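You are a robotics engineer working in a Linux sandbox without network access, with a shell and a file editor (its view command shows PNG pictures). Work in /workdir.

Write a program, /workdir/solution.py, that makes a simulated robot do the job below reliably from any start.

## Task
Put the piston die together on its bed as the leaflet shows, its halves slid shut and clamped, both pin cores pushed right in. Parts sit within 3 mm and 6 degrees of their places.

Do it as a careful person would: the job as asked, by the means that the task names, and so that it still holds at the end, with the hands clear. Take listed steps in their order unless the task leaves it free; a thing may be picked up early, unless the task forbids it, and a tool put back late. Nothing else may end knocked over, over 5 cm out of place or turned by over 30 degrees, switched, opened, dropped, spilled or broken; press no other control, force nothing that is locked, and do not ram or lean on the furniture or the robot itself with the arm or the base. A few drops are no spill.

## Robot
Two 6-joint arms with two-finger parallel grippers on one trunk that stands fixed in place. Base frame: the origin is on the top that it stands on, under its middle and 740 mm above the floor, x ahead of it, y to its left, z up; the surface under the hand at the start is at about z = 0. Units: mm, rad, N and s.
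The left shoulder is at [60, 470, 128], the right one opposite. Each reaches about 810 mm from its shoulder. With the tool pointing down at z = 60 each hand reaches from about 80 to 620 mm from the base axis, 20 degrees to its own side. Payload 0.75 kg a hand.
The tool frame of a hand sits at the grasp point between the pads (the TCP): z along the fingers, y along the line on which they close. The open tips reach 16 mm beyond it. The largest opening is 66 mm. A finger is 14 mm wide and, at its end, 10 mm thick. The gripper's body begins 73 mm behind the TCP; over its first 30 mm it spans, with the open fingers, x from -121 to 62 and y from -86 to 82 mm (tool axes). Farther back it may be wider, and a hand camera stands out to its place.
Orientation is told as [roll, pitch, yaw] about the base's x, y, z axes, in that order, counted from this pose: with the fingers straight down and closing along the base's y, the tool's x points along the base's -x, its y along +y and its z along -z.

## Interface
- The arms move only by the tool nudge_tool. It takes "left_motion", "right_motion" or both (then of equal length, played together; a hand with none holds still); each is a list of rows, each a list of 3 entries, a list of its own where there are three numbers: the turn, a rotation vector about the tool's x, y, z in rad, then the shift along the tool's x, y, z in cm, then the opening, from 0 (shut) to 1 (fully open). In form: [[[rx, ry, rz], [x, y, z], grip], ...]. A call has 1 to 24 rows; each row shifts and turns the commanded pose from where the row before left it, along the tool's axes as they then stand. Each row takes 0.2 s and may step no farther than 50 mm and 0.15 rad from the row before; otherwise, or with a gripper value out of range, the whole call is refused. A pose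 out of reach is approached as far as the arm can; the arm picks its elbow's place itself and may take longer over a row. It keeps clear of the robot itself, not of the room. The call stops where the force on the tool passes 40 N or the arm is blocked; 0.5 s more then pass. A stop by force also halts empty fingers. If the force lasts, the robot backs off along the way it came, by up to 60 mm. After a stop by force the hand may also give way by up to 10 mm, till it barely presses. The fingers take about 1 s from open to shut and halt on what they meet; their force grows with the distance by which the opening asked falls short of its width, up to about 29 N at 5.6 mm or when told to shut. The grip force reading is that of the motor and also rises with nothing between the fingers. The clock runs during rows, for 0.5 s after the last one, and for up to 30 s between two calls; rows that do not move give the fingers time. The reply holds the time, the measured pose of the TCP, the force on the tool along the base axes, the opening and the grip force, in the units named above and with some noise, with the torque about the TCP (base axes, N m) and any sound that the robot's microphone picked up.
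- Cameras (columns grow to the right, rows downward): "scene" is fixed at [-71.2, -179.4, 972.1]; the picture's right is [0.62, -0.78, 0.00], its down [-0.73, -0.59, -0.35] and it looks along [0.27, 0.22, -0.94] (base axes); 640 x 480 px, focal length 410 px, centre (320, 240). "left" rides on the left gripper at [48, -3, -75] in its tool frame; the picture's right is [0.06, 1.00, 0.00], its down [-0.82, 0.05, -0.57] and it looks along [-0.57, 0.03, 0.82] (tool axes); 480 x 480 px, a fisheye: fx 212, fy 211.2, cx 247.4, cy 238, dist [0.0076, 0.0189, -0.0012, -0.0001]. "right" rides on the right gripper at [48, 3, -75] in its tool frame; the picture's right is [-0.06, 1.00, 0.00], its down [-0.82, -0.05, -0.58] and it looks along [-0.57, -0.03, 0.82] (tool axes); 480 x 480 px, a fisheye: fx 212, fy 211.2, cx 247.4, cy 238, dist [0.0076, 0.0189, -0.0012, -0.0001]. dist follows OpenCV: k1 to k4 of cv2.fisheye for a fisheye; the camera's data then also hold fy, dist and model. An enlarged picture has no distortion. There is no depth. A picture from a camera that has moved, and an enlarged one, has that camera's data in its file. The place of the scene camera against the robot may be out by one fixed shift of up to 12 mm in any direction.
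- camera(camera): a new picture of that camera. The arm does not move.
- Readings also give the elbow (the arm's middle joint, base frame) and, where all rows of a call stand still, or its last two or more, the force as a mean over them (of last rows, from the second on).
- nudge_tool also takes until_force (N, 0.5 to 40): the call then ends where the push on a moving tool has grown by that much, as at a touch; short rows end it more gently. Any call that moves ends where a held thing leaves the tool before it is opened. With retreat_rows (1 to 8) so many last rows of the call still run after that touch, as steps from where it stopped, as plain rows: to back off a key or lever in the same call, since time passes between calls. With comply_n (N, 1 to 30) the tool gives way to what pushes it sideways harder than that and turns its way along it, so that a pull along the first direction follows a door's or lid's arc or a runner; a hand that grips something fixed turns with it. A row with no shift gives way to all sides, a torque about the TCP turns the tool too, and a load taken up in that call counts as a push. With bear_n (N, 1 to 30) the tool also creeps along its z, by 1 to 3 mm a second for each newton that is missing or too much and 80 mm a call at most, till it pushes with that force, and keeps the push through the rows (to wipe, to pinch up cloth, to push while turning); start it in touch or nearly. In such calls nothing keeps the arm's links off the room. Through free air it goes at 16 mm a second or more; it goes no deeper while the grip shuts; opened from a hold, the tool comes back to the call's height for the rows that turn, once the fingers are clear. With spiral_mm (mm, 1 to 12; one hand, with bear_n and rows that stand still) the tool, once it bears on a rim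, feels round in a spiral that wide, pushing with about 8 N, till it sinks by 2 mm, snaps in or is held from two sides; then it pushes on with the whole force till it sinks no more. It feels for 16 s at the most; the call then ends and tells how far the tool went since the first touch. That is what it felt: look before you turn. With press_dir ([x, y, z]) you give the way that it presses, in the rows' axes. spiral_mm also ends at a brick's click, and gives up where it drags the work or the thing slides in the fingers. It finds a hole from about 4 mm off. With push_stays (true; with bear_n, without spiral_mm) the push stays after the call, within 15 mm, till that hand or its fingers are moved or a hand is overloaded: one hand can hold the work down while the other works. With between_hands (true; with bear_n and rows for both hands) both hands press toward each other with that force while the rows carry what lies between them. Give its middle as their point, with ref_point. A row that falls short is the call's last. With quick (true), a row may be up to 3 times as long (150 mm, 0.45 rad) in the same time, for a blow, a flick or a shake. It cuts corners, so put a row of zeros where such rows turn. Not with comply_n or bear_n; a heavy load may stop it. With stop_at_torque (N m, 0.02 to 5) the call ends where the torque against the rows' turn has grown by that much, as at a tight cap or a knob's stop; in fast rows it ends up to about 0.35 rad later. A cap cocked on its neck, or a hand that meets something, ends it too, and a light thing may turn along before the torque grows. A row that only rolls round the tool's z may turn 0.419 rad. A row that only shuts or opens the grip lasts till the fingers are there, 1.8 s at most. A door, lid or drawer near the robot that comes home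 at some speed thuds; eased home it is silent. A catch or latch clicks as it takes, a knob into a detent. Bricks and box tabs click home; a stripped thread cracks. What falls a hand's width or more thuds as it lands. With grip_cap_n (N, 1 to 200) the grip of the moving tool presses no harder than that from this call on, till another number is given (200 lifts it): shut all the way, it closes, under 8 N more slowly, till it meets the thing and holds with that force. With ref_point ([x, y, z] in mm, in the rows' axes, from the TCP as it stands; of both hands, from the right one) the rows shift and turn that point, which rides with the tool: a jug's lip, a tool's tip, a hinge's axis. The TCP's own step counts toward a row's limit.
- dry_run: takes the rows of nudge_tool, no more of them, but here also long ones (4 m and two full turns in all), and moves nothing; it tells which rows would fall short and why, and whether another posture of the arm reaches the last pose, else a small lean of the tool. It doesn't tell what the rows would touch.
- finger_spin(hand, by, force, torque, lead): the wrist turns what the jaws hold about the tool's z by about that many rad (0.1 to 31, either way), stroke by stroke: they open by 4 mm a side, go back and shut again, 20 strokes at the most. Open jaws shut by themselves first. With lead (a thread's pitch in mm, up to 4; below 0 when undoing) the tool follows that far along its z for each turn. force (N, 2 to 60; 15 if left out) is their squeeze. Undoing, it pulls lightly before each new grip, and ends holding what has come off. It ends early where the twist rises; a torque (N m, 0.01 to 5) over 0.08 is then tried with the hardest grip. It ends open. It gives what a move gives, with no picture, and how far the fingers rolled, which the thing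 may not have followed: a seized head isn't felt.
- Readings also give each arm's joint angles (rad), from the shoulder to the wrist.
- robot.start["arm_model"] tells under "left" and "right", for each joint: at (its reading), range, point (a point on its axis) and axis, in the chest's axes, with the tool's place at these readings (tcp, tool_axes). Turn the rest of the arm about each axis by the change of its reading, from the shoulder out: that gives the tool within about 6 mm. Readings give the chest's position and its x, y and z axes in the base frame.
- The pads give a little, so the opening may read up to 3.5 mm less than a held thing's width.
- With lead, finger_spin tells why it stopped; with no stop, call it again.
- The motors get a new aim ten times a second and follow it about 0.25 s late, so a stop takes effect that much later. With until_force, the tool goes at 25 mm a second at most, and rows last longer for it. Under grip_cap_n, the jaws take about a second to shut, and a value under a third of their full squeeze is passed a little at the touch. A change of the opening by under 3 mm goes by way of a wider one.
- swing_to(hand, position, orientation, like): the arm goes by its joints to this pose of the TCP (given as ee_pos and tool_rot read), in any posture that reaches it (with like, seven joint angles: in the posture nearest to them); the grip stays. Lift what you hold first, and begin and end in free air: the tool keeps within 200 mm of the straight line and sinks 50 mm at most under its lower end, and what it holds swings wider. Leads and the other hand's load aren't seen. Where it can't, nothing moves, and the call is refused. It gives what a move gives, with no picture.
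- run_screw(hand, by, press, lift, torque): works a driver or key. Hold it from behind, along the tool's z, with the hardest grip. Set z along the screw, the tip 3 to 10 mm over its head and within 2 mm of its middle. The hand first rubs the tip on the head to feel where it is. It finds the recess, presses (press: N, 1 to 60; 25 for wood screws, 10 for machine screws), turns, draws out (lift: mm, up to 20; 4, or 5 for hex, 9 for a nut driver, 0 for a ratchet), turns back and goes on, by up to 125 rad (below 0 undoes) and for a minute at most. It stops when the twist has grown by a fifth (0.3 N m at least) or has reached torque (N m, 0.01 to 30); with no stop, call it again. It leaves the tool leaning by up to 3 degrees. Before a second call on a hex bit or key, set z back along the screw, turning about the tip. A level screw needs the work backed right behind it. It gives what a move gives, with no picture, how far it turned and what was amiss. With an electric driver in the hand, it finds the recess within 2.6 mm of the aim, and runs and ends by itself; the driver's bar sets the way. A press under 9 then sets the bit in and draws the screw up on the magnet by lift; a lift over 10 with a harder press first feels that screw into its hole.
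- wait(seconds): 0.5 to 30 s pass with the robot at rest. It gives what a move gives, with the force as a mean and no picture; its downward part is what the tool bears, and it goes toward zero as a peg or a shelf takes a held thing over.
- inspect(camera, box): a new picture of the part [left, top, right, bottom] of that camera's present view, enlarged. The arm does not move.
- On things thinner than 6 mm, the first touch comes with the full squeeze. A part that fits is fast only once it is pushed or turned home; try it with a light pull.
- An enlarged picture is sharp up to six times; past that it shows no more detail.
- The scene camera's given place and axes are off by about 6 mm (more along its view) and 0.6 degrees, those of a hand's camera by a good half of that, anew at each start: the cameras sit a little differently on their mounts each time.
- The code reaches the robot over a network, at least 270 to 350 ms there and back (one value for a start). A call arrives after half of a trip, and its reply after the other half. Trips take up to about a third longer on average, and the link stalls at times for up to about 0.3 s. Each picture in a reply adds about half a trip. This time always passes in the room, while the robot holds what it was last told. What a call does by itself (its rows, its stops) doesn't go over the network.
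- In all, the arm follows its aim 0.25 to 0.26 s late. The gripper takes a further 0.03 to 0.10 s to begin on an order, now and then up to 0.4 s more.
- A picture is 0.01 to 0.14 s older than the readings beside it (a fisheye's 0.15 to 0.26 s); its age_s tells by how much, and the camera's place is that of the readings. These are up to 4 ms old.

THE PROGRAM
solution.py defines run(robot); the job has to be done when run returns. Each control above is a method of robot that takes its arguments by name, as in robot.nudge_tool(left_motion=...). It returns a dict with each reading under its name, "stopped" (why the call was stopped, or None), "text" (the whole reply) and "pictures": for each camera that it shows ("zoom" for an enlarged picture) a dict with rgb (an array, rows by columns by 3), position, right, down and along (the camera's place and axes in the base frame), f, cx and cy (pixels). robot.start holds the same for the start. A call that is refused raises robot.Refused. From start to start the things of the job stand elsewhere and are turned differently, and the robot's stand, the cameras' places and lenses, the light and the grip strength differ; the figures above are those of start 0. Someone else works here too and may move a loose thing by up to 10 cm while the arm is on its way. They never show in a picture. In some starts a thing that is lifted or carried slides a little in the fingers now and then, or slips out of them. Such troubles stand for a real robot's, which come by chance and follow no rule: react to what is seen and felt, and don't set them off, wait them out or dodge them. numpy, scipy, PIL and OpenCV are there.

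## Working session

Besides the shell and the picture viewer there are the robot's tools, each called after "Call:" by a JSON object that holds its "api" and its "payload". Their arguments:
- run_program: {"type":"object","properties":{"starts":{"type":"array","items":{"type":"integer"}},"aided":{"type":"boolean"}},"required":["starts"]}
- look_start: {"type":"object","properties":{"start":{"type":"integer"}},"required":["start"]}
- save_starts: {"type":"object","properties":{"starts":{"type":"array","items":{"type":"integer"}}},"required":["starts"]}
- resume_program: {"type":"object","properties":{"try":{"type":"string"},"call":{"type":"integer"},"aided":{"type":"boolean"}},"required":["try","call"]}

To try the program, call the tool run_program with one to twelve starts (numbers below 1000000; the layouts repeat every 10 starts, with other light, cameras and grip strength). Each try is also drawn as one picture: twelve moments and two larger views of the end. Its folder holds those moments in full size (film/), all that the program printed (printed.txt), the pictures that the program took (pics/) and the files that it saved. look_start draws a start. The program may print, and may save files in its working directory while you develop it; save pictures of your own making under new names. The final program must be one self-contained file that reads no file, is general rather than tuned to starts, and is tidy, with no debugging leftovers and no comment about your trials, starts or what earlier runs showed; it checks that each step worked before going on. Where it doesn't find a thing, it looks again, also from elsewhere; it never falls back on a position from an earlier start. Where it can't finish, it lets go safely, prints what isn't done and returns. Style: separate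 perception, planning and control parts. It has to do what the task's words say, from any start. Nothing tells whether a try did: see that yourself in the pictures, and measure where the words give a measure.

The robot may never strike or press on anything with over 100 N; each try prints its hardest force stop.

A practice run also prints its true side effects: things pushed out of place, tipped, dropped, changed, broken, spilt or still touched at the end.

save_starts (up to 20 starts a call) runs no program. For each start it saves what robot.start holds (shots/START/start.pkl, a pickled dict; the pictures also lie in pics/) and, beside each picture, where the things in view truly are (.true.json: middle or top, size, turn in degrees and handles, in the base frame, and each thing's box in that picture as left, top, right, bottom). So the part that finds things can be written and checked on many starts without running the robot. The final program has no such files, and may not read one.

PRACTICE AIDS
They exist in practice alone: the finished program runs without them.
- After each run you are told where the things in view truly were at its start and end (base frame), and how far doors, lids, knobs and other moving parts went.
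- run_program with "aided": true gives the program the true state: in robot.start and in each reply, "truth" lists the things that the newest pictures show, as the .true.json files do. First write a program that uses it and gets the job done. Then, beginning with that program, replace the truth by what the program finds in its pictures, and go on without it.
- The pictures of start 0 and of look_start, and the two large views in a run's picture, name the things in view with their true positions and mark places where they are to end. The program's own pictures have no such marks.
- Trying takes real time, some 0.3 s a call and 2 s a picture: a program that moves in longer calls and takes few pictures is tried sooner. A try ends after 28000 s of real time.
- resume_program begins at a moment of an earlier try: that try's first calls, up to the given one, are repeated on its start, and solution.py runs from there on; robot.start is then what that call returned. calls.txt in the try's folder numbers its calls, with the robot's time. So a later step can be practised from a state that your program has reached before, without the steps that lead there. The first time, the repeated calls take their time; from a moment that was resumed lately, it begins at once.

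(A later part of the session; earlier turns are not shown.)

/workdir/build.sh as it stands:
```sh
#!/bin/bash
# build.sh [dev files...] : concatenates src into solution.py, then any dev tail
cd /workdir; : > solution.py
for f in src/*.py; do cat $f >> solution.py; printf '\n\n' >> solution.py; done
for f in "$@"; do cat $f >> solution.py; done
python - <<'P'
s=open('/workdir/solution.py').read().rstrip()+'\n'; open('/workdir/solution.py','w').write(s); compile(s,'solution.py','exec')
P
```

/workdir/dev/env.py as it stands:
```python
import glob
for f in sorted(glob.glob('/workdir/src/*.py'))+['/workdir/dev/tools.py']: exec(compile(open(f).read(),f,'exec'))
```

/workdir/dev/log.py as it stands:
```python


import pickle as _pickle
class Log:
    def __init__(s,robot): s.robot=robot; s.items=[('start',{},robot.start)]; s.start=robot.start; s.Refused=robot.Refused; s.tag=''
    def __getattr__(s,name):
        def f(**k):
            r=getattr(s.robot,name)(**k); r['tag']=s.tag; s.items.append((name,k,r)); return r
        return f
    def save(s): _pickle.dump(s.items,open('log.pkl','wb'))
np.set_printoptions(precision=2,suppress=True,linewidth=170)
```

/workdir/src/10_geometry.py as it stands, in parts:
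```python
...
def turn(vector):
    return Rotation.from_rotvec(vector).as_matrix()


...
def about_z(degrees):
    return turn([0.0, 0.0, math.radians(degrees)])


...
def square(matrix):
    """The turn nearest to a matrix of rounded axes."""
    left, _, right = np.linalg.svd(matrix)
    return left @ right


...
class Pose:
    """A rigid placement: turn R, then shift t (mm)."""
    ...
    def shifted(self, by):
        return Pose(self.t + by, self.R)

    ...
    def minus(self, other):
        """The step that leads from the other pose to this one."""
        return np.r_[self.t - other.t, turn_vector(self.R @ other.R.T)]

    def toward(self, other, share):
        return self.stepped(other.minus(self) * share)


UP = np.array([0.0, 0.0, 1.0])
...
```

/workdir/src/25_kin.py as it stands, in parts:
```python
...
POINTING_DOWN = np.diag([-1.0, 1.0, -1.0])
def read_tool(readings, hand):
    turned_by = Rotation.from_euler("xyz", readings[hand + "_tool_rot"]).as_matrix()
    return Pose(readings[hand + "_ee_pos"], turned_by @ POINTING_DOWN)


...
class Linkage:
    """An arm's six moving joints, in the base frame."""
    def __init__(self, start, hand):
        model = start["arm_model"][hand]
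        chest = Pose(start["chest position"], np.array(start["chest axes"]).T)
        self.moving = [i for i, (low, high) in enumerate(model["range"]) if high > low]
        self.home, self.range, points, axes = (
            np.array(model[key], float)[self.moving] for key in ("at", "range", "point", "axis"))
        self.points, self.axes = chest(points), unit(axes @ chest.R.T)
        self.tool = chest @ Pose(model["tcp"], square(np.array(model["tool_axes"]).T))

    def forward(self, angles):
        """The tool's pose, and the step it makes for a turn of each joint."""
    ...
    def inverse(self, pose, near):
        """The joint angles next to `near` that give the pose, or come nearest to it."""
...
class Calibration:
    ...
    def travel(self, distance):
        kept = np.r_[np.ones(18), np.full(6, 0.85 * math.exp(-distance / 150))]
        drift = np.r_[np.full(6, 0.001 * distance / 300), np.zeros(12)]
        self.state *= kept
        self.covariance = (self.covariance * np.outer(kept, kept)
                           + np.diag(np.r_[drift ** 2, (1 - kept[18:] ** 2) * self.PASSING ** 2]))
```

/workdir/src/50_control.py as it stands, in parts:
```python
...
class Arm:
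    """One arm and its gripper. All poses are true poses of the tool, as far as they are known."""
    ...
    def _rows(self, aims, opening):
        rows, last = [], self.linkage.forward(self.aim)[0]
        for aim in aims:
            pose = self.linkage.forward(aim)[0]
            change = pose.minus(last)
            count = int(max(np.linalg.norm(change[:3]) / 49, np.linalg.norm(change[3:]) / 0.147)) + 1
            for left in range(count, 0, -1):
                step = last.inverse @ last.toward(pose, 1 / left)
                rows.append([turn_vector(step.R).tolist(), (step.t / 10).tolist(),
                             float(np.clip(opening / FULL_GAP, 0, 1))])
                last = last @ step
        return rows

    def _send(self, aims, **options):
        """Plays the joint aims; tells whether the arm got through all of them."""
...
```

Call:
{"api": "run_program", "payload": {"starts": [9]}}

```text
start 9: the program ran to its end; ended at 182 s after 79 calls; force stops 0; side effects: none; picture: runs/010_start9/film.png
truly, at the start (base frame, mm): side core middle [275.0, 371.0, 28.0], turned 90.0 degrees; side core middle [275.0, 269.0, 28.0], turned -90.0 degrees; wedge core middle [275.0, 320.0, 28.0], turned -90.0 degrees; left die half middle [181.0, 186.0, 24.0], turned -81.0 degrees; die clamp middle [11.0, 130.0, 17.0], turned -71.0 degrees; pin core middle [170.0, 286.0, 15.0], turned 0.0 degrees; dowel middle [206.0, -385.0, 19.0], turned -90.0 degrees; right die half middle [211.0, -169.0, 24.0], turned -81.0 degrees; die clamp middle [89.0, 276.0, 17.0], turned -67.0 degrees; pin core middle [170.0, -286.0, 15.0], turned 180.0 degrees; dowel middle [254.0, -385.0, 19.0], turned -90.0 degrees; ring insert middle [14.0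, 276.0, 5.0], turned -119.0 degrees; crown die middle [316.0, -291.0, 12.0], turned -115.0 degrees; feeder sleeve middle [70.0, -37.0, 18.0], turned -101.0 degrees; foam filter middle [75.0, -228.0, 9.0], turned -90.0 degrees; pouring cup middle [11.0, -238.0, 20.0], turned -77.0 degrees
truly, at the end (base frame, mm): side core middle [275.0, 371.0, 28.0], turned 90.0 degrees; side core middle [275.0, 269.0, 28.0], turned -90.0 degrees; wedge core middle [275.0, 320.0, 28.0], turned -90.0 degrees; left die half middle [181.0, 186.0, 24.0], turned -81.0 degrees; die clamp middle [11.0, 130.0, 17.0], turned -71.0 degrees; pin core middle [170.0, 286.0, 15.0], turned 0.0 degrees; dowel middle [206.0, -385.0, 19.0], turned -90.0 degrees; right die half middle [211.0, -169.0, 24.0], turned -81.0 degrees; die clamp middle [89.0, 276.0, 17.0], turned -67.0 degrees; pin core middle [170.0, -286.0, 15.0], turned 180.0 degrees; dowel middle [254.0, -385.0, 19.0], turned -90.0 degrees; ring insert middle [14.0, 276.0, 5.0], turned -119.0 degrees; crown die middle [316.0, -291.0, 12.0], turned -115.0 degrees; feeder sleeve middle [70.0, -37.0, 18.0], turned -101.0 degrees; foam filter middle [75.0, -228.0, 9.0], turned -90.0 degrees; pouring cup middle [11.0, -238.0, 20.0], turned -77.0 degrees
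```

```bash
cd /workdir; python - <<'P'
import pickle,numpy as np
np.set_printoptions(precision=1,suppress=True,linewidth=170,formatter={'float':lambda v:f'{v:6.1f}'})
q0,rec=pickle.load(open('runs/010_start9/rec.pkl','rb'))
W=np.array([2.3,14,8,3.5,4.5,2.7])
for tag,aims,q,r in rec:
    if tag=='ramp': print(f'{(aims[-1]-q0)[1]*1000/14:5.2f}',(q-q0)*1000,r['right_contact_force'])
for t in ('dither','onesided','dither2'):
    E=np.array([(q-aims[-1])*1000 for tag,aims,q,r in rec if tag==t]); print(t,E.mean(0),E.std(0))
P
```

```text
 0.00 [  -0.0    2.2   -8.9   -9.3    7.8    2.8] [0.2, 0.2, 2.0]
 0.25 [  -0.2    1.8    0.4   -8.9    2.6    2.6] [0.7, 0.0, 2.5]
 0.50 [  -0.9    9.2    1.1   -7.8    7.4    1.6] [-0.2, -3.0, -0.1]
 0.75 [  -0.9    9.7    4.1   -7.8    3.9   -0.4] [0.6, 1.1, 1.4]
 1.00 [  -0.3   17.1    3.6   -8.9   10.0    2.2] [-0.9, -3.3, -0.4]
 1.25 [  -0.4   16.9    5.9   -7.9    6.1    2.0] [0.8, 0.6, 2.0]
 1.50 [   1.2   22.0    6.3   -9.4   10.0    3.7] [-1.2, -1.5, 0.5]
 1.75 [   2.3   25.4    6.2   -9.2   11.2    6.7] [-0.4, -2.4, -0.1]
 2.00 [   2.4   29.6   11.4   -7.1   10.7    6.2] [1.3, 0.6, 0.6]
 1.75 [   2.2   29.2   13.3   -3.1   12.4    5.0] [-0.1, -1.9, 0.2]
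 1.50 [   2.9   30.3    9.7   -4.3   13.1    6.0] [-1.1, -3.1, -1.2]
 1.25 [   2.6   29.4    5.4   -5.2   13.4    6.0] [-1.3, -3.5, -1.8]
 1.00 [   2.4   30.5    3.0   -9.2    9.2    6.8] [1.5, 1.3, -0.2]
 0.75 [   2.4   30.3    2.6   -8.3    8.1    6.7] [-0.1, 1.1, -0.3]
 0.50 [   1.2   30.0    2.0   -8.5    8.9    3.5] [0.1, -0.9, -2.2]
 0.25 [   1.4   28.0    4.1   -8.4    4.4    3.8] [-0.3, 1.7, -1.7]
 0.00 [   1.1   29.1   -1.1  -11.1    7.1    4.1] [0.8, 1.1, -2.2]
-0.25 [   0.9   24.0   -0.7   -9.2    3.8    3.6] [0.4, 3.3, -1.0]
-0.50 [   0.1   23.5   -5.9  -10.2    6.7    1.0] [0.0, 0.7, -2.1]
-0.75 [   0.6   18.1   -4.8  -14.5    2.2    3.5] [0.8, 2.2, -1.5]
-1.00 [   0.2   14.6   -7.3  -15.4    0.9    2.4] [1.7, 3.1, -1.7]
-1.25 [  -0.7    7.1   -6.5  -13.8   -6.3    0.2] [2.6, 5.1, 0.1]
-1.50 [  -2.1    6.6  -11.5  -13.8   -0.8   -1.3] [-0.4, 0.0, -2.6]
-1.75 [  -1.9    0.2  -12.6  -14.4   -7.2   -1.0] [1.5, 4.5, 0.1]
-2.00 [  -2.1   -1.2  -12.1  -17.1   -7.7   -2.7] [0.6, 2.2, -1.4]
-1.75 [  -2.2   -1.1  -13.3  -14.9   -6.6   -3.2] [0.0, 2.5, -1.2]
-1.50 [  -2.2   -0.1  -15.5  -14.9   -5.3   -3.2] [1.4, 3.8, 0.6]
-1.25 [  -2.3   -1.9  -10.9  -15.3   -7.2   -3.2] [2.7, 4.7, 0.2]
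-1.00 [  -2.0   -2.7   -8.3  -11.7   -7.1   -3.6] [0.3, 2.1, 0.5]
-0.75 [  -2.5   -1.7   -7.2  -11.8   -4.8   -4.1] [1.6, 3.2, 1.5]
-0.50 [  -2.4   -2.2   -5.4  -10.6    0.2   -4.3] [0.6, -0.3, -0.4]
-0.25 [  -2.2   -2.3   -3.3  -11.1   -1.0   -4.0] [0.9, 2.0, 1.4]
 0.00 [  -2.2   -2.0   -1.7  -11.0    1.6    5.0] [0.3, -0.7, 0.6]
 0.25 [  -1.6    1.9    1.4  -12.5   -0.5    4.9] [0.4, -1.3, 1.5]
 0.50 [  -0.8    2.2    5.1  -12.5    0.0    6.8] [0.6, 0.6, 1.2]
 0.75 [   0.7    9.1    3.2  -13.0    2.7    8.4] [-0.2, -0.7, 1.6]
 1.00 [   0.5   13.1    4.5   -5.8    3.3    7.5] [0.1, -0.9, 0.3]
 1.25 [   0.5   18.8    2.8   -5.4    7.3    7.3] [-1.0, -1.5, 1.3]
 1.50 [   0.2   20.3    7.8   -5.0    6.7    6.8] [0.5, -0.8, 1.5]
 1.75 [   1.0   25.0    8.8   -6.4    8.1    7.8] [-0.3, -1.2, 0.9]
 2.00 [   1.7   28.9   10.3   -6.8   10.3   10.4] [0.4, -1.0, 0.7]
dither [  43.2  -85.1  163.4  -12.1  -69.5   47.5] [  27.2   59.1   87.1    2.2   36.3   28.2]
onesided [  89.3 -202.2  301.2  -15.6 -133.7   96.3] [   1.0    1.5    2.0    1.8    2.3    2.8]
dither2 [ 106.9 -226.4  358.0  -22.6 -170.8  115.9] [  10.2   21.5   29.4    5.0   21.3   11.2]
```

```bash
cd /workdir && python - <<'P'
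import pickle,numpy as np
np.set_printoptions(precision=1,suppress=True,linewidth=170,formatter={'float':lambda v:f'{v:6.1f}'})
q0,rec=pickle.load(open('runs/010_start9/rec.pkl','rb'))
for tag,aims,q,r in rec[:12]:
    print((q-q0)*1000,(np.array(r['right_joint angles'])[[0,1,3,4,5,6]]-q0)*1000,r['right_ee_pos'],r['right_tool_rot'])
for tag,aims,q,r in rec[41:]:
    extra=[l for l in r['text'].split('\n') if not l.startswith(('t:','left_','right_','chest','right joints'))]
    print(tag,r['t'],(q-aims[-1])*1000,r['right_ee_pos'],r['right_contact_force'],extra)
it=pickle.load(open('runs/010_start9/log.pkl','rb'))
print(np.array([a+b for a,b,c in it[45][1]['right_motion']])*[100,100,100,10,10,10])
P
```

```text
[  -0.0    2.2   -8.9   -9.3    7.8    2.8] [  -0.7    1.3   -7.1   -9.1    7.3    1.5] [200.7, -30.7, 122.8] [-0.021, 0.0, 0.173]
[  -0.2    1.8    0.4   -8.9    2.6    2.6] [  -0.7    3.3   -0.1   -9.1    2.3    1.5] [200.3, -32.0, 120.3] [-0.024, 0.002, 0.173]
[  -0.9    9.2    1.1   -7.8    7.4    1.6] [  -0.7   10.3    0.9   -9.1    7.3    1.5] [200.0, -33.2, 116.7] [-0.035, 0.009, 0.173]
[  -0.9    9.7    4.1   -7.8    3.9   -0.4] [  -0.7   10.3    2.9   -9.1    4.3    1.5] [200.0, -33.3, 115.6] [-0.035, 0.009, 0.175]
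[  -0.3   17.1    3.6   -8.9   10.0    2.2] [   0.3   17.3    4.9   -9.1    9.3    1.5] [199.6, -34.4, 112.4] [-0.047, 0.014, 0.173]
[  -0.4   16.9    5.9   -7.9    6.1    2.0] [   0.3   17.3    4.9   -9.1    7.3    3.5] [199.5, -34.2, 111.8] [-0.045, 0.014, 0.173]
[   1.2   22.0    6.3   -9.4   10.0    3.7] [   0.3   22.3    6.9   -9.1   11.3    3.5] [198.8, -35.0, 109.4] [-0.054, 0.017, 0.173]
[   2.3   25.4    6.2   -9.2   11.2    6.7] [   2.3   26.3    6.9   -9.1   11.3    4.5] [198.2, -35.1, 107.9] [-0.058, 0.019, 0.171]
[   2.4   29.6   11.4   -7.1   10.7    6.2] [   2.3   29.3   13.9   -7.1    9.3    6.5] [197.3, -36.3, 104.5] [-0.065, 0.025, 0.171]
[   2.2   29.2   13.3   -3.1   12.4    5.0] [   2.3   29.3   13.9   -3.1   12.3    6.5] [196.4, -36.9, 104.2] [-0.066, 0.03, 0.171]
[   2.9   30.3    9.7   -4.3   13.1    6.0] [   2.3   29.3    9.9   -3.1   14.3    6.5] [196.6, -36.1, 104.7] [-0.065, 0.028, 0.171]
[   2.6   29.4    5.4   -5.2   13.4    6.0] [   2.3   31.3    4.9   -5.1   14.3    6.5] [197.2, -35.1, 106.3] [-0.061, 0.025, 0.171]
dither 57.5 [   4.0   10.1   20.6  -11.7   -7.8    6.2] [198.0, -36.0, 108.8] [1.8, 6.2, 0.4] []
dither 61.8 [   8.5  -10.9   54.2  -10.9  -27.2   11.3] [195.0, -39.5, 109.0] [1.7, 6.2, -0.2] []
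dither 66.2 [  14.9  -23.8   74.4   -9.6  -34.9   19.8] [191.3, -41.3, 111.3] [2.3, 5.0, -1.1] []
dither 70.4 [  21.4  -41.8   98.9  -10.0  -39.8   20.9] [187.3, -47.4, 112.0] [2.2, 5.8, -0.2] []
dither 74.8 [  30.4  -63.9  131.2  -11.7  -58.4   37.2] [186.1, -51.0, 115.5] [1.9, 5.8, -0.1] []
dither 79.1 [  36.9  -73.7  149.2   -9.6  -61.8   42.0] [171.9, -51.5, 113.5] [1.3, 5.6, 0.4] []
dither 83.4 [  48.6  -89.8  171.7  -14.1  -70.7   56.0] [172.8, -55.3, 114.3] [1.3, 5.1, -1.2] []
dither 87.7 [  53.7 -109.7  201.4  -10.7  -84.8   54.4] [167.8, -60.3, 113.4] [1.8, 3.9, -0.4] []
dither 92.0 [  61.0 -129.1  228.3  -11.6  -96.1   67.8] [163.0, -65.6, 110.4] [1.8, 5.3, -0.4] []
dither 96.4 [  70.4 -148.3  255.5  -13.9 -112.1   76.5] [157.8, -67.8, 113.2] [1.5, 5.8, -0.4] []
dither 100.7 [  78.1 -163.8  278.0  -13.4 -116.4   82.8] [155.7, -71.9, 113.2] [1.2, 5.5, -0.1] []
dither 105.0 [  90.9 -176.3  297.5  -17.5 -124.1   95.3] [149.2, -74.6, 112.7] [1.7, 5.7, -0.1] []
onesided 107.1 [  88.7 -201.1  299.7  -15.1 -133.6   90.6] [148.6, -77.4, 112.0] [0.0, 0.1, 1.9] []
onesided 109.2 [  89.5 -202.4  301.7  -17.6 -135.0   93.9] [148.2, -77.1, 113.3] [0.9, -0.1, 0.3] []
onesided 111.4 [  88.6 -201.4  301.0  -18.0 -134.2   95.6] [147.2, -76.9, 112.9] [-0.3, -0.2, 1.0] []
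onesided 113.4 [  86.9 -202.9  301.4  -13.6 -133.6   93.6] [147.0, -78.2, 113.5] [0.6, 0.2, 2.1] []
onesided 115.5 [  89.3 -204.5  303.1  -17.1 -136.1   96.8] [148.5, -75.5, 115.5] [0.9, -0.3, 1.1] []
onesided 117.5 [  89.4 -200.9  301.0  -17.1 -134.8   95.6] [147.8, -78.1, 110.6] [0.5, -0.9, 0.8] []
onesided 119.7 [  89.7 -198.9  297.2  -16.7 -128.4   95.0] [145.2, -75.9, 114.3] [0.3, -0.3, 0.0] []
onesided 121.8 [  89.4 -202.0  301.0  -14.3 -132.2   99.4] [147.4, -76.0, 114.3] [0.1, -1.0, 1.0] []
onesided 124.0 [  89.9 -203.1  302.1  -13.0 -132.7   99.8] [144.3, -76.3, 118.9] [-0.1, -0.7, 0.5] []
onesided 126.0 [  90.7 -204.1  305.4  -13.2 -138.0   99.0] [149.3, -77.0, 113.1] [0.0, -0.4, 0.9] []
onesided 128.1 [  90.4 -202.6  302.4  -16.8 -134.7   95.6] [148.9, -77.5, 113.1] [0.1, -1.3, 0.4] []
onesided 130.2 [  88.6 -202.2  299.0  -14.4 -131.8  100.1] [147.1, -75.7, 117.2] [1.0, 0.6, 1.1] []
dither2 134.5 [  90.8 -191.6  311.9  -15.6 -139.8  102.0] [147.9, -76.1, 115.1] [1.3, 4.5, 0.7] []
dither2 138.7 [  94.3 -196.6  320.4  -15.2 -143.8   98.2] [146.9, -76.0, 115.9] [1.0, 4.8, 0.6] []
dither2 143.1 [  97.4 -206.7  327.1  -20.3 -145.8  106.1] [148.9, -77.7, 118.1] [0.9, 4.9, 0.4] []
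dither2 147.4 [  97.8 -209.8  335.7  -15.8 -154.8  104.9] [145.5, -82.0, 113.5] [0.5, 4.7, 0.1] []
dither2 151.7 [ 102.8 -217.2  346.0  -21.1 -163.0  111.6] [145.1, -80.7, 115.0] [0.7, 3.3, -0.6] []
dither2 156.0 [ 104.9 -223.0  353.3  -22.5 -166.8  115.2] [146.9, -82.4, 114.3] [0.6, 3.2, -0.5] []
dither2 160.3 [ 108.2 -231.9  361.3  -23.5 -174.6  114.6] [139.4, -81.3, 117.0] [0.4, 3.2, 1.0] []
dither2 164.6 [ 110.0 -237.2  374.6  -24.4 -180.3  121.9] [142.6, -82.9, 116.2] [1.0, 2.9, 0.1] []
dither2 168.9 [ 114.8 -242.9  377.6  -28.9 -181.2  127.6] [139.5, -86.0, 120.1] [1.6, 4.8, 1.4] []
dither2 173.2 [ 117.9 -244.8  384.1  -27.2 -192.3  128.0] [135.9, -85.5, 114.4] [0.8, 2.7, 0.6] []
dither2 177.6 [ 119.5 -255.2  400.1  -26.9 -203.1  125.3] [137.4, -84.7, 115.9] [1.1, 3.6, 0.0] []
dither2 181.9 [ 124.1 -259.4  403.6  -30.4 -203.4  134.9] [135.7, -87.2, 116.3] [0.5, 3.5, 0.5] []
[[   3.3    3.1    0.7    4.8   -2.9   15.3]
 [  -7.7   -5.3   -0.4   -9.3    5.1  -31.3]
 [   7.2    5.0    0.3   10.3   -6.9   28.6]
 [  -6.8   -4.7   -0.3   -8.3    4.6  -27.6]
 [   6.4    4.4    0.3    9.0   -6.0   25.2]
 [  -5.9   -4.1   -0.3   -7.3    4.1  -24.0]
 [   5.5    3.8    0.3    7.7   -5.1   21.7]
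 [  -5.1   -3.5   -0.2   -6.3    3.6  -20.4]
 [   4.6    3.2    0.2    6.4   -4.2   18.3]
 [  -4.2   -2.9   -0.2   -5.2    3.1  -16.9]
 [   3.7    2.6    0.2    5.1   -3.3   14.8]
 [  -3.3   -2.3   -0.2   -4.2    2.5  -13.3]
 [   2.9    2.0    0.1    3.9   -2.5   11.4]
 [  -2.4   -1.7   -0.1   -3.3    2.0   -9.7]
 [   2.0    1.4    0.1    3.2   -2.0    7.9]
 [  -1.5   -1.0   -0.1   -3.5    2.1   -6.3]
 [   0.4    0.3    0.0    7.0   -4.1    2.7]]
```

```bash
cd /workdir && cat > tmp/t13.py <<'P'
exec(open('dev/env.py').read())
import pickle
it=pickle.load(open('runs/010_start9/log.pkl','rb'))
for mode in ('before','after','mid'):
    T=read_tool(it[0][2],'right'); out=[]
    for i,(n,k,r) in enumerate(it):
        if n=='nudge_tool' and 'right_motion' in k:
            for rv,sh,g in k['right_motion']:
                R=turn(rv); d=np.array(sh)*10
                d={'before':d,'after':R@d,'mid':turn(np.array(rv)/2)@d}[mode]
                T=T@Pose(d,R)
            e=read_tool(r,'right').minus(T)
            if i in (2,3,4,19,43,44,45,46,50,55,56,57,67,68,69,79): print(mode,i,e[:3],np.degrees(e[3:]))
P
python tmp/t13.py
```

```text
before 2 [2.12 0.42 2.3 ] [-0.11 -0.46 -0.06]
before 3 [1.92 0.12 1.6 ] [-0.22 -0.48 -0.06]
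before 4 [ 2.17 -0.58  1.29] [-0.06 -0.56 -0.04]
before 19 [  1.12  -1.98 -13.  ] [-2.11  0.   -0.04]
before 43 [ 4.19 -0.02  1.16] [-0.04 -0.81 -0.26]
before 44 [  3.34  -0.72 -10.66] [-1.57 -0.19  0.03]
before 45 [  4.17  -1.07 -10.83] [-1.31 -0.21 -0.02]
before 46 [  4.41   0.02 -10.85] [-1.4  -0.1  -0.16]
before 50 [ 3.14  0.54 -9.46] [-1.69 -0.21 -0.23]
before 55 [ 2.83 -0.32 -7.98] [-1.55 -0.38  0.03]
before 56 [3.6  0.25 2.33] [ 0.2  -0.78  0.11]
before 57 [ 3.75 -0.15  2.06] [ 0.24 -0.88  0.04]
before 67 [3.61 0.25 2.52] [ 0.22 -0.69 -0.48]
before 68 [ 3.47 -0.36 -6.03] [-0.79 -0.36 -0.39]
before 69 [ 2.79 -0.42 -6.48] [-0.92 -0.22  0.06]
before 79 [ 3.   -0.45 -4.23] [-0.83 -0.48 -0.01]
after 2 [7.09 2.9  2.4 ] [-0.11 -0.46 -0.06]
after 3 [6.89 2.6  1.7 ] [-0.22 -0.48 -0.06]
after 4 [7.15 1.93 1.37] [-0.06 -0.56 -0.04]
after 19 [  6.19   0.71 -13.  ] [-2.11  0.   -0.04]
after 43 [9.41 2.99 1.03] [-0.04 -0.81 -0.26]
after 44 [ 16.3   18.42 -17.63] [-1.57 -0.19  0.03]
after 45 [ 25.37  34.78 -24.86] [-1.31 -0.21 -0.02]
after 46 [ 33.74  52.6  -31.77] [-1.4  -0.1  -0.16]
after 50 [ 65.23 120.97 -57.67] [-1.69 -0.21 -0.23]
after 55 [105.86 205.59 -89.68] [-1.55 -0.38  0.03]
after 56 [107.38 207.6  -80.09] [ 0.2  -0.78  0.11]
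after 57 [109.05 209.89 -81.53] [ 0.24 -0.88  0.04]
after 67 [121.97 235.46 -91.96] [ 0.22 -0.69 -0.48]
after 68 [ 124.93  241.46 -102.99] [-0.79 -0.36 -0.39]
after 69 [ 127.49  248.25 -105.91] [-0.92 -0.22  0.06]
after 79 [ 161.48  318.47 -128.34] [-0.83 -0.48 -0.01]
mid 2 [4.61 1.65 2.35] [-0.11 -0.46 -0.06]
mid 3 [4.41 1.35 1.65] [-0.22 -0.48 -0.06]
mid 4 [4.66 0.66 1.33] [-0.06 -0.56 -0.04]
mid 19 [  3.66  -0.65 -13.  ] [-2.11  0.   -0.04]
mid 43 [6.8  1.47 1.1 ] [-0.04 -0.81 -0.26]
mid 44 [  9.83   8.84 -14.17] [-1.57 -0.19  0.03]
mid 45 [ 14.78  16.84 -17.88] [-1.31 -0.21 -0.02]
mid 46 [ 19.09  26.3  -21.36] [-1.4  -0.1  -0.16]
mid 50 [ 34.19  60.75 -33.68] [-1.69 -0.21 -0.23]
mid 55 [ 54.37 102.64 -49.02] [-1.55 -0.38  0.03]
mid 56 [ 55.51 103.93 -39.07] [ 0.2  -0.78  0.11]
mid 57 [ 56.42 104.87 -39.93] [ 0.24 -0.88  0.04]
mid 67 [ 62.8  117.83 -44.99] [ 0.22 -0.69 -0.48]
mid 68 [ 64.21 120.52 -54.79] [-0.79 -0.36 -0.39]
mid 69 [ 65.15 123.89 -56.48] [-0.92 -0.22  0.06]
mid 79 [ 82.25 158.98 -66.66] [-0.83 -0.48 -0.01]
```

```bash
cd /workdir && python - <<'P'
import re
s=open('src/50_control.py').read()
s=s.replace("""                step = last.inverse @ last.toward(pose, 1 / left)
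""","""                following = last.toward(pose, 1 / left)
                step, last = last.inverse @ following, following
""").replace("""                last = last @ step
""","")
open('src/50_control.py','w').write(s)
s=open('src/25_kin.py').read()
s=s.replace('np.array(start["chest axes"]).T)','square(np.array(start["chest axes"]).T))')
open('src/25_kin.py','w').write(s)
P
cat > dev/exp3.py <<'P'
np.set_printoptions(precision=2,suppress=True,linewidth=170)
def down(x,y,z,yaw=0): return Pose([x,y,z],about_z(yaw)@POINTING_DOWN)
def run(robot):
    robot=Log(robot); rec=[]
    try:
        b=Arm(robot,'left'); b.travel(down(260,400,220),220)
        a=Arm(robot,'right')
        a.travel(down(200,-30,130,10),200)
        W=np.array([2.3,14,8,3.5,4.5,2.7])/1000; q0=a.aim.copy(); P0=a.linkage.forward(q0)[0]
        def send(tag,aims):
            a._send(aims); rec.append((tag,np.array(aims),a.angles.copy(),robot.items[-1][2]))
        for k in range(5): send('still',[q0])
        rng=np.random.default_rng(1)
        for k in range(8):
            c=q0+rng.normal(size=6)*.003
            send('dither',[c+W*s*(-1)**i for i,s in enumerate(np.linspace(1.5,.3,8))]+[c])
        for k in range(8):
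            c=q0+rng.normal(size=6)*.003
            send('onesided',[c-W-.006,c-W-.006,c+W-.004,c+W-.002,c+W-.0005,c+W])
        for k in range(10):
            P=P0.shifted(rng.normal(size=3)*[1.5,1.5,0])
            send('down',[a.linkage.inverse(P.shifted(UP*z),q0) for z in (22,22,12,6,2,0)])
        for z in np.arange(-1.5,-16,-1.5): send('creep',[a.linkage.inverse(P.shifted(UP*z),q0)])
        for j in range(6):
            for s in (-30,-15,-12,-9,-6,-3,0,3,6): 
                if j in (1,2): send(f'joint{j}',[q0+np.eye(6)[j]*(s+15)/1000])
    finally: robot.save(); _pickle.dump((q0,rec),open('rec.pkl','wb'))
P
./build.sh dev/log.py dev/exp3.py
```

```text
(no output)
```

Call:
{"api": "run_program", "payload": {"starts": [9]}}

```text
start 9: the program ran to its end; ended at 105 s after 61 calls; force stops 0; side effects: none; picture: runs/011_start9/film.png
truly, at the start (base frame, mm): side core middle [275.0, 371.0, 28.0], turned 90.0 degrees; side core middle [275.0, 269.0, 28.0], turned -90.0 degrees; wedge core middle [275.0, 320.0, 28.0], turned -90.0 degrees; left die half middle [181.0, 186.0, 24.0], turned -81.0 degrees; die clamp middle [11.0, 130.0, 17.0], turned -71.0 degrees; pin core middle [170.0, 286.0, 15.0], turned 0.0 degrees; dowel middle [206.0, -385.0, 19.0], turned -90.0 degrees; right die half middle [211.0, -169.0, 24.0], turned -81.0 degrees; die clamp middle [89.0, 276.0, 17.0], turned -67.0 degrees; pin core middle [170.0, -286.0, 15.0], turned 180.0 degrees; dowel middle [254.0, -385.0, 19.0], turned -90.0 degrees; ring insert middle [14.0, 276.0, 5.0], turned -119.0 degrees; crown die middle [316.0, -291.0, 12.0], turned -115.0 degrees; feeder sleeve middle [70.0, -37.0, 18.0], turned -101.0 degrees; foam filter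 middle [75.0, -228.0, 9.0], turned -90.0 degrees; pouring cup middle [11.0, -238.0, 20.0], turned -77.0 degrees
truly, at the end (base frame, mm): side core middle [275.0, 371.0, 28.0], turned 90.0 degrees; side core middle [275.0, 269.0, 28.0], turned -90.0 degrees; wedge core middle [275.0, 320.0, 28.0], turned -90.0 degrees; left die half middle [181.0, 186.0, 24.0], turned -81.0 degrees; die clamp middle [11.0, 130.0, 17.0], turned -71.0 degrees; pin core middle [170.0, 286.0, 15.0], turned 0.0 degrees; dowel middle [206.0, -385.0, 19.0], turned -90.0 degrees; right die half middle [211.0, -169.0, 24.0], turned -81.0 degrees; die clamp middle [89.0, 276.0, 17.0], turned -67.0 degrees; pin core middle [170.0, -286.0, 15.0], turned 180.0 degrees; dowel middle [254.0, -385.0, 19.0], turned -90.0 degrees; ring insert middle [14.0, 276.0, 5.0], turned -119.0 degrees; crown die middle [316.0, -291.0, 12.0], turned -115.0 degrees; feeder sleeve middle [70.0, -37.0, 18.0], turned -101.0 degrees; foam filter middle [75.0, -228.0, 9.0], turned -90.0 degrees; pouring cup middle [11.0, -238.0, 20.0], turned -77.0 degrees
```

```bash
cd /workdir; cat > tmp/t13.py <<'P'
exec(open('dev/env.py').read())
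import pickle
np.set_printoptions(precision=1,suppress=True,linewidth=170,formatter={'float':lambda v:f'{v:5.1f}'})
q0,rec=pickle.load(open('runs/011_start9/rec.pkl','rb'))
L=Linkage(pickle.load(open('runs/011_start9/log.pkl','rb'))[0][2],'right')
for tag,aims,q,r in rec:
    e=L.forward(q)[0].minus(L.forward(aims[-1])[0]); raw=np.array(r['right_joint angles'])[L.moving]
    print(tag.ljust(8),(raw-aims[-1])*1000,e[:3],(raw-q0)*1000 if tag[0] in 'jc' else '')
P
python tmp/t13.py
```

```text
still    [ -0.7   3.3 -14.1  -7.1  11.3   1.5] [  2.4   0.8   2.6] 
still    [ -0.7   3.3 -13.1  -7.1   9.3   1.5] [  2.5   0.8   2.1] 
still    [ -0.7   5.3 -13.1  -7.1   9.3   1.5] [  2.4   0.7   1.8] 
still    [ -0.7   5.3 -11.1  -7.1   9.3   1.5] [  2.4   0.5   1.6] 
still    [ -0.7   5.3 -11.1  -7.1   9.3   1.5] [  2.3   0.3   1.5] 
dither   [ -0.7   9.8  -3.1 -12.2   1.6   3.2] [  2.9  -0.5  -3.6] 
dither   [  0.9  11.6  -1.2 -11.0   0.2  -0.1] [  2.2  -0.2  -5.4] 
dither   [  1.5  13.8  -5.6  -8.9   4.2   2.4] [  1.8   0.2  -4.8] 
dither   [  1.7  14.1  -2.1  -9.3   3.4   5.5] [  1.7  -0.7  -6.2] 
dither   [ -1.5  19.0  -1.6  -8.8   6.7   2.9] [  1.9  -1.5  -7.9] 
dither   [ -2.0  16.6  -5.9 -11.2   9.4   8.5] [  2.9  -1.2  -5.4] 
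dither   [  1.9  17.2  -6.6  -7.4   4.0   3.6] [  1.2   0.5  -6.2] 
dither   [  0.5  15.1  -5.8 -12.4   2.2   3.1] [  2.4  -0.1  -5.6] 
onesided [ -1.8   0.6  -9.0 -10.1   0.6   2.3] [  3.8   1.1   2.1] 
onesided [ -2.6   1.5  -9.8 -13.5   3.6   2.8] [  4.4   0.8   2.0] 
onesided [ -3.1   4.5 -11.1  -9.3   6.2   2.2] [  4.1   0.5   1.2] 
onesided [ -2.7   1.0  -7.1 -14.4   3.2   2.7] [  4.0  -0.0   1.2] 
onesided [ -2.5   3.0 -10.8  -9.3   1.9   3.3] [  3.8   1.1   2.1] 
onesided [ -1.7   2.6  -7.4 -11.2   2.7   7.4] [  3.2   0.3   1.0] 
onesided [ -2.6   3.3  -8.2 -10.6   5.5   4.4] [  3.4   0.4   0.8] 
onesided [ -2.6   0.5  -7.8  -9.8  -0.3   1.6] [  3.7   1.3   2.2] 
down     [  1.9  15.4 -20.2 -10.1  14.4   4.1] [  1.6   1.6  -1.2] 
down     [  4.0  18.0 -15.3 -10.1  13.9   6.2] [  0.7   0.9  -3.4] 
down     [  1.3  12.2 -13.2 -10.1  12.5   5.5] [  1.5   0.3  -1.4] 
down     [  4.4  17.0 -19.0 -10.1  14.5   8.6] [  0.4   1.7  -2.8] 
down     [  4.8  11.1 -17.6 -10.0  13.0   9.0] [  0.4   2.0  -0.2] 
down     [ -0.0  14.0 -19.2 -10.1  12.7   4.2] [  2.8   1.2  -1.2] 
down     [  0.4  13.2 -15.9 -10.1  12.3   6.6] [  2.3   1.0  -1.7] 
down     [  2.8  17.7 -14.0 -10.0  11.9   7.0] [  0.9   1.1  -4.0] 
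down     [  6.5  17.4 -15.1 -10.0  14.3  10.7] [ -0.1   1.5  -3.3] 
down     [  1.7   5.7 -17.5 -10.1  13.4   6.0] [  1.8   1.0   2.9] 
creep    [  1.7   4.6 -16.9 -10.1  13.8   6.0] [  2.0   1.0   3.3] [  2.3  19.3 -35.1 -10.1  17.3   6.5]
creep    [  1.7   4.5 -17.3 -10.1  13.3   6.0] [  1.8   0.8   2.5] [  2.3  20.3 -32.1 -10.1  12.3   6.5]
creep    [  1.7   3.4 -16.7 -10.1  14.8   6.0] [  1.8   0.9   3.1] [  2.3  20.3 -28.1 -10.1   9.3   6.5]
creep    [  1.7   4.3 -17.0 -10.1  14.2   6.0] [  1.8   1.0   2.4] [  2.3  22.3 -25.1 -10.1   4.3   6.5]
creep    [  1.7   3.2 -16.3 -10.1  14.6   6.0] [  1.6   0.8   3.3] [  2.3  22.3 -21.1 -10.1   0.3   6.5]
creep    [  1.7   4.0 -16.5 -10.1  14.1   8.0] [  1.5   1.0   2.9] [  2.3  24.3 -18.1 -10.1  -4.7   8.5]
creep    [  1.7   2.8 -14.8 -10.1  11.5   8.0] [  1.7   0.6   2.5] [  2.3  24.3 -13.1 -10.1 -11.7   8.5]
creep    [  1.7   3.6 -14.0 -10.1  13.9   8.0] [  1.5   0.5   3.1] [  2.3  26.3  -9.1 -10.1 -13.7   8.5]
creep    [  1.7   5.4 -15.2 -10.1  13.3   8.0] [  1.5   0.9   2.0] [  2.3  29.3  -7.1 -10.1 -18.7   8.5]
creep    [  1.7   4.2 -13.3 -10.1  12.7   8.0] [  1.6   0.6   1.9] [  2.3  29.3  -2.1 -10.1 -23.7   8.5]
joint1   [  2.3  32.3  -2.1  -9.1   5.3   6.5] [  0.4  -0.8 -13.6] [  2.3  17.3  -2.1  -9.1   5.3   6.5]
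joint1   [  2.3  15.3  -6.1 -10.1   7.3   6.5] [  0.8  -0.3  -5.5] [  2.3  15.3  -6.1 -10.1   7.3   6.5]
joint1   [  2.3  12.3  -6.1 -10.1   7.3   6.5] [  0.9  -0.2  -4.0] [  2.3  15.3  -6.1 -10.1   7.3   6.5]
joint1   [  2.3   9.3  -6.1 -10.1   5.3   6.5] [  1.2   0.3  -2.7] [  2.3  15.3  -6.1 -10.1   5.3   6.5]
joint1   [  2.3   6.3  -6.1 -10.1   4.3   6.5] [  1.3   0.2  -1.5] [  2.3  15.3  -6.1 -10.1   4.3   6.5]
joint1   [  2.3   3.3  -6.1 -10.1   2.3   6.5] [  1.4   0.8  -0.3] [  2.3  15.3  -6.1 -10.1   2.3   6.5]
joint1   [  2.3   2.3  -6.1 -10.1   5.3   6.5] [  1.1  -0.0   0.7] [  2.3  17.3  -6.1 -10.1   5.3   6.5]
joint1   [  2.3  -0.7  -6.1 -10.1   5.3   6.5] [  1.1   0.0   1.9] [  2.3  17.3  -6.1 -10.1   5.3   6.5]
joint1   [  2.3  -0.7  -6.1 -10.1   5.3   6.5] [  1.0  -0.0   1.5] [  2.3  20.3  -6.1 -10.1   5.3   6.5]
joint2   [  2.3  20.3  -3.1 -10.1   5.3   6.5] [  0.7  -0.9  -9.1] [  2.3  20.3 -18.1 -10.1   5.3   6.5]
joint2   [  2.3  20.3 -13.1 -10.1   5.3   6.5] [  1.7   1.5  -5.8] [  2.3  20.3 -13.1 -10.1   5.3   6.5]
joint2   [  2.3  20.3 -16.1 -10.1   7.3   6.5] [  1.8   1.9  -4.9] [  2.3  20.3 -13.1 -10.1   7.3   6.5]
joint2   [  2.3  20.3 -10.1 -10.1   5.3   6.5] [  1.3   0.7  -6.8] [  2.3  20.3  -4.1 -10.1   5.3   6.5]
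joint2   [  2.3  20.3  -6.1 -10.1   0.3   6.5] [  1.3   0.6  -7.5] [  2.3  20.3   2.9 -10.1   0.3   6.5]
joint2   [  2.3  20.3  -7.1 -10.1   0.3   6.5] [  1.2   1.2  -6.7] [  2.3  20.3   4.9 -10.1   0.3   6.5]
joint2   [  2.3  19.3  -3.1 -10.1  -1.7   6.5] [  1.1   0.6  -8.0] [  2.3  19.3  11.9 -10.1  -1.7   6.5]
joint2   [  2.3  19.3  -6.1 -10.1   2.3   6.5] [  1.3   0.6  -6.9] [  2.3  19.3  11.9 -10.1   2.3   6.5]
joint2   [  2.3  19.3  -4.1 -10.1   0.3   6.5] [  1.2   0.5  -7.3] [  2.3  19.3  16.9 -10.1   0.3   6.5]
```

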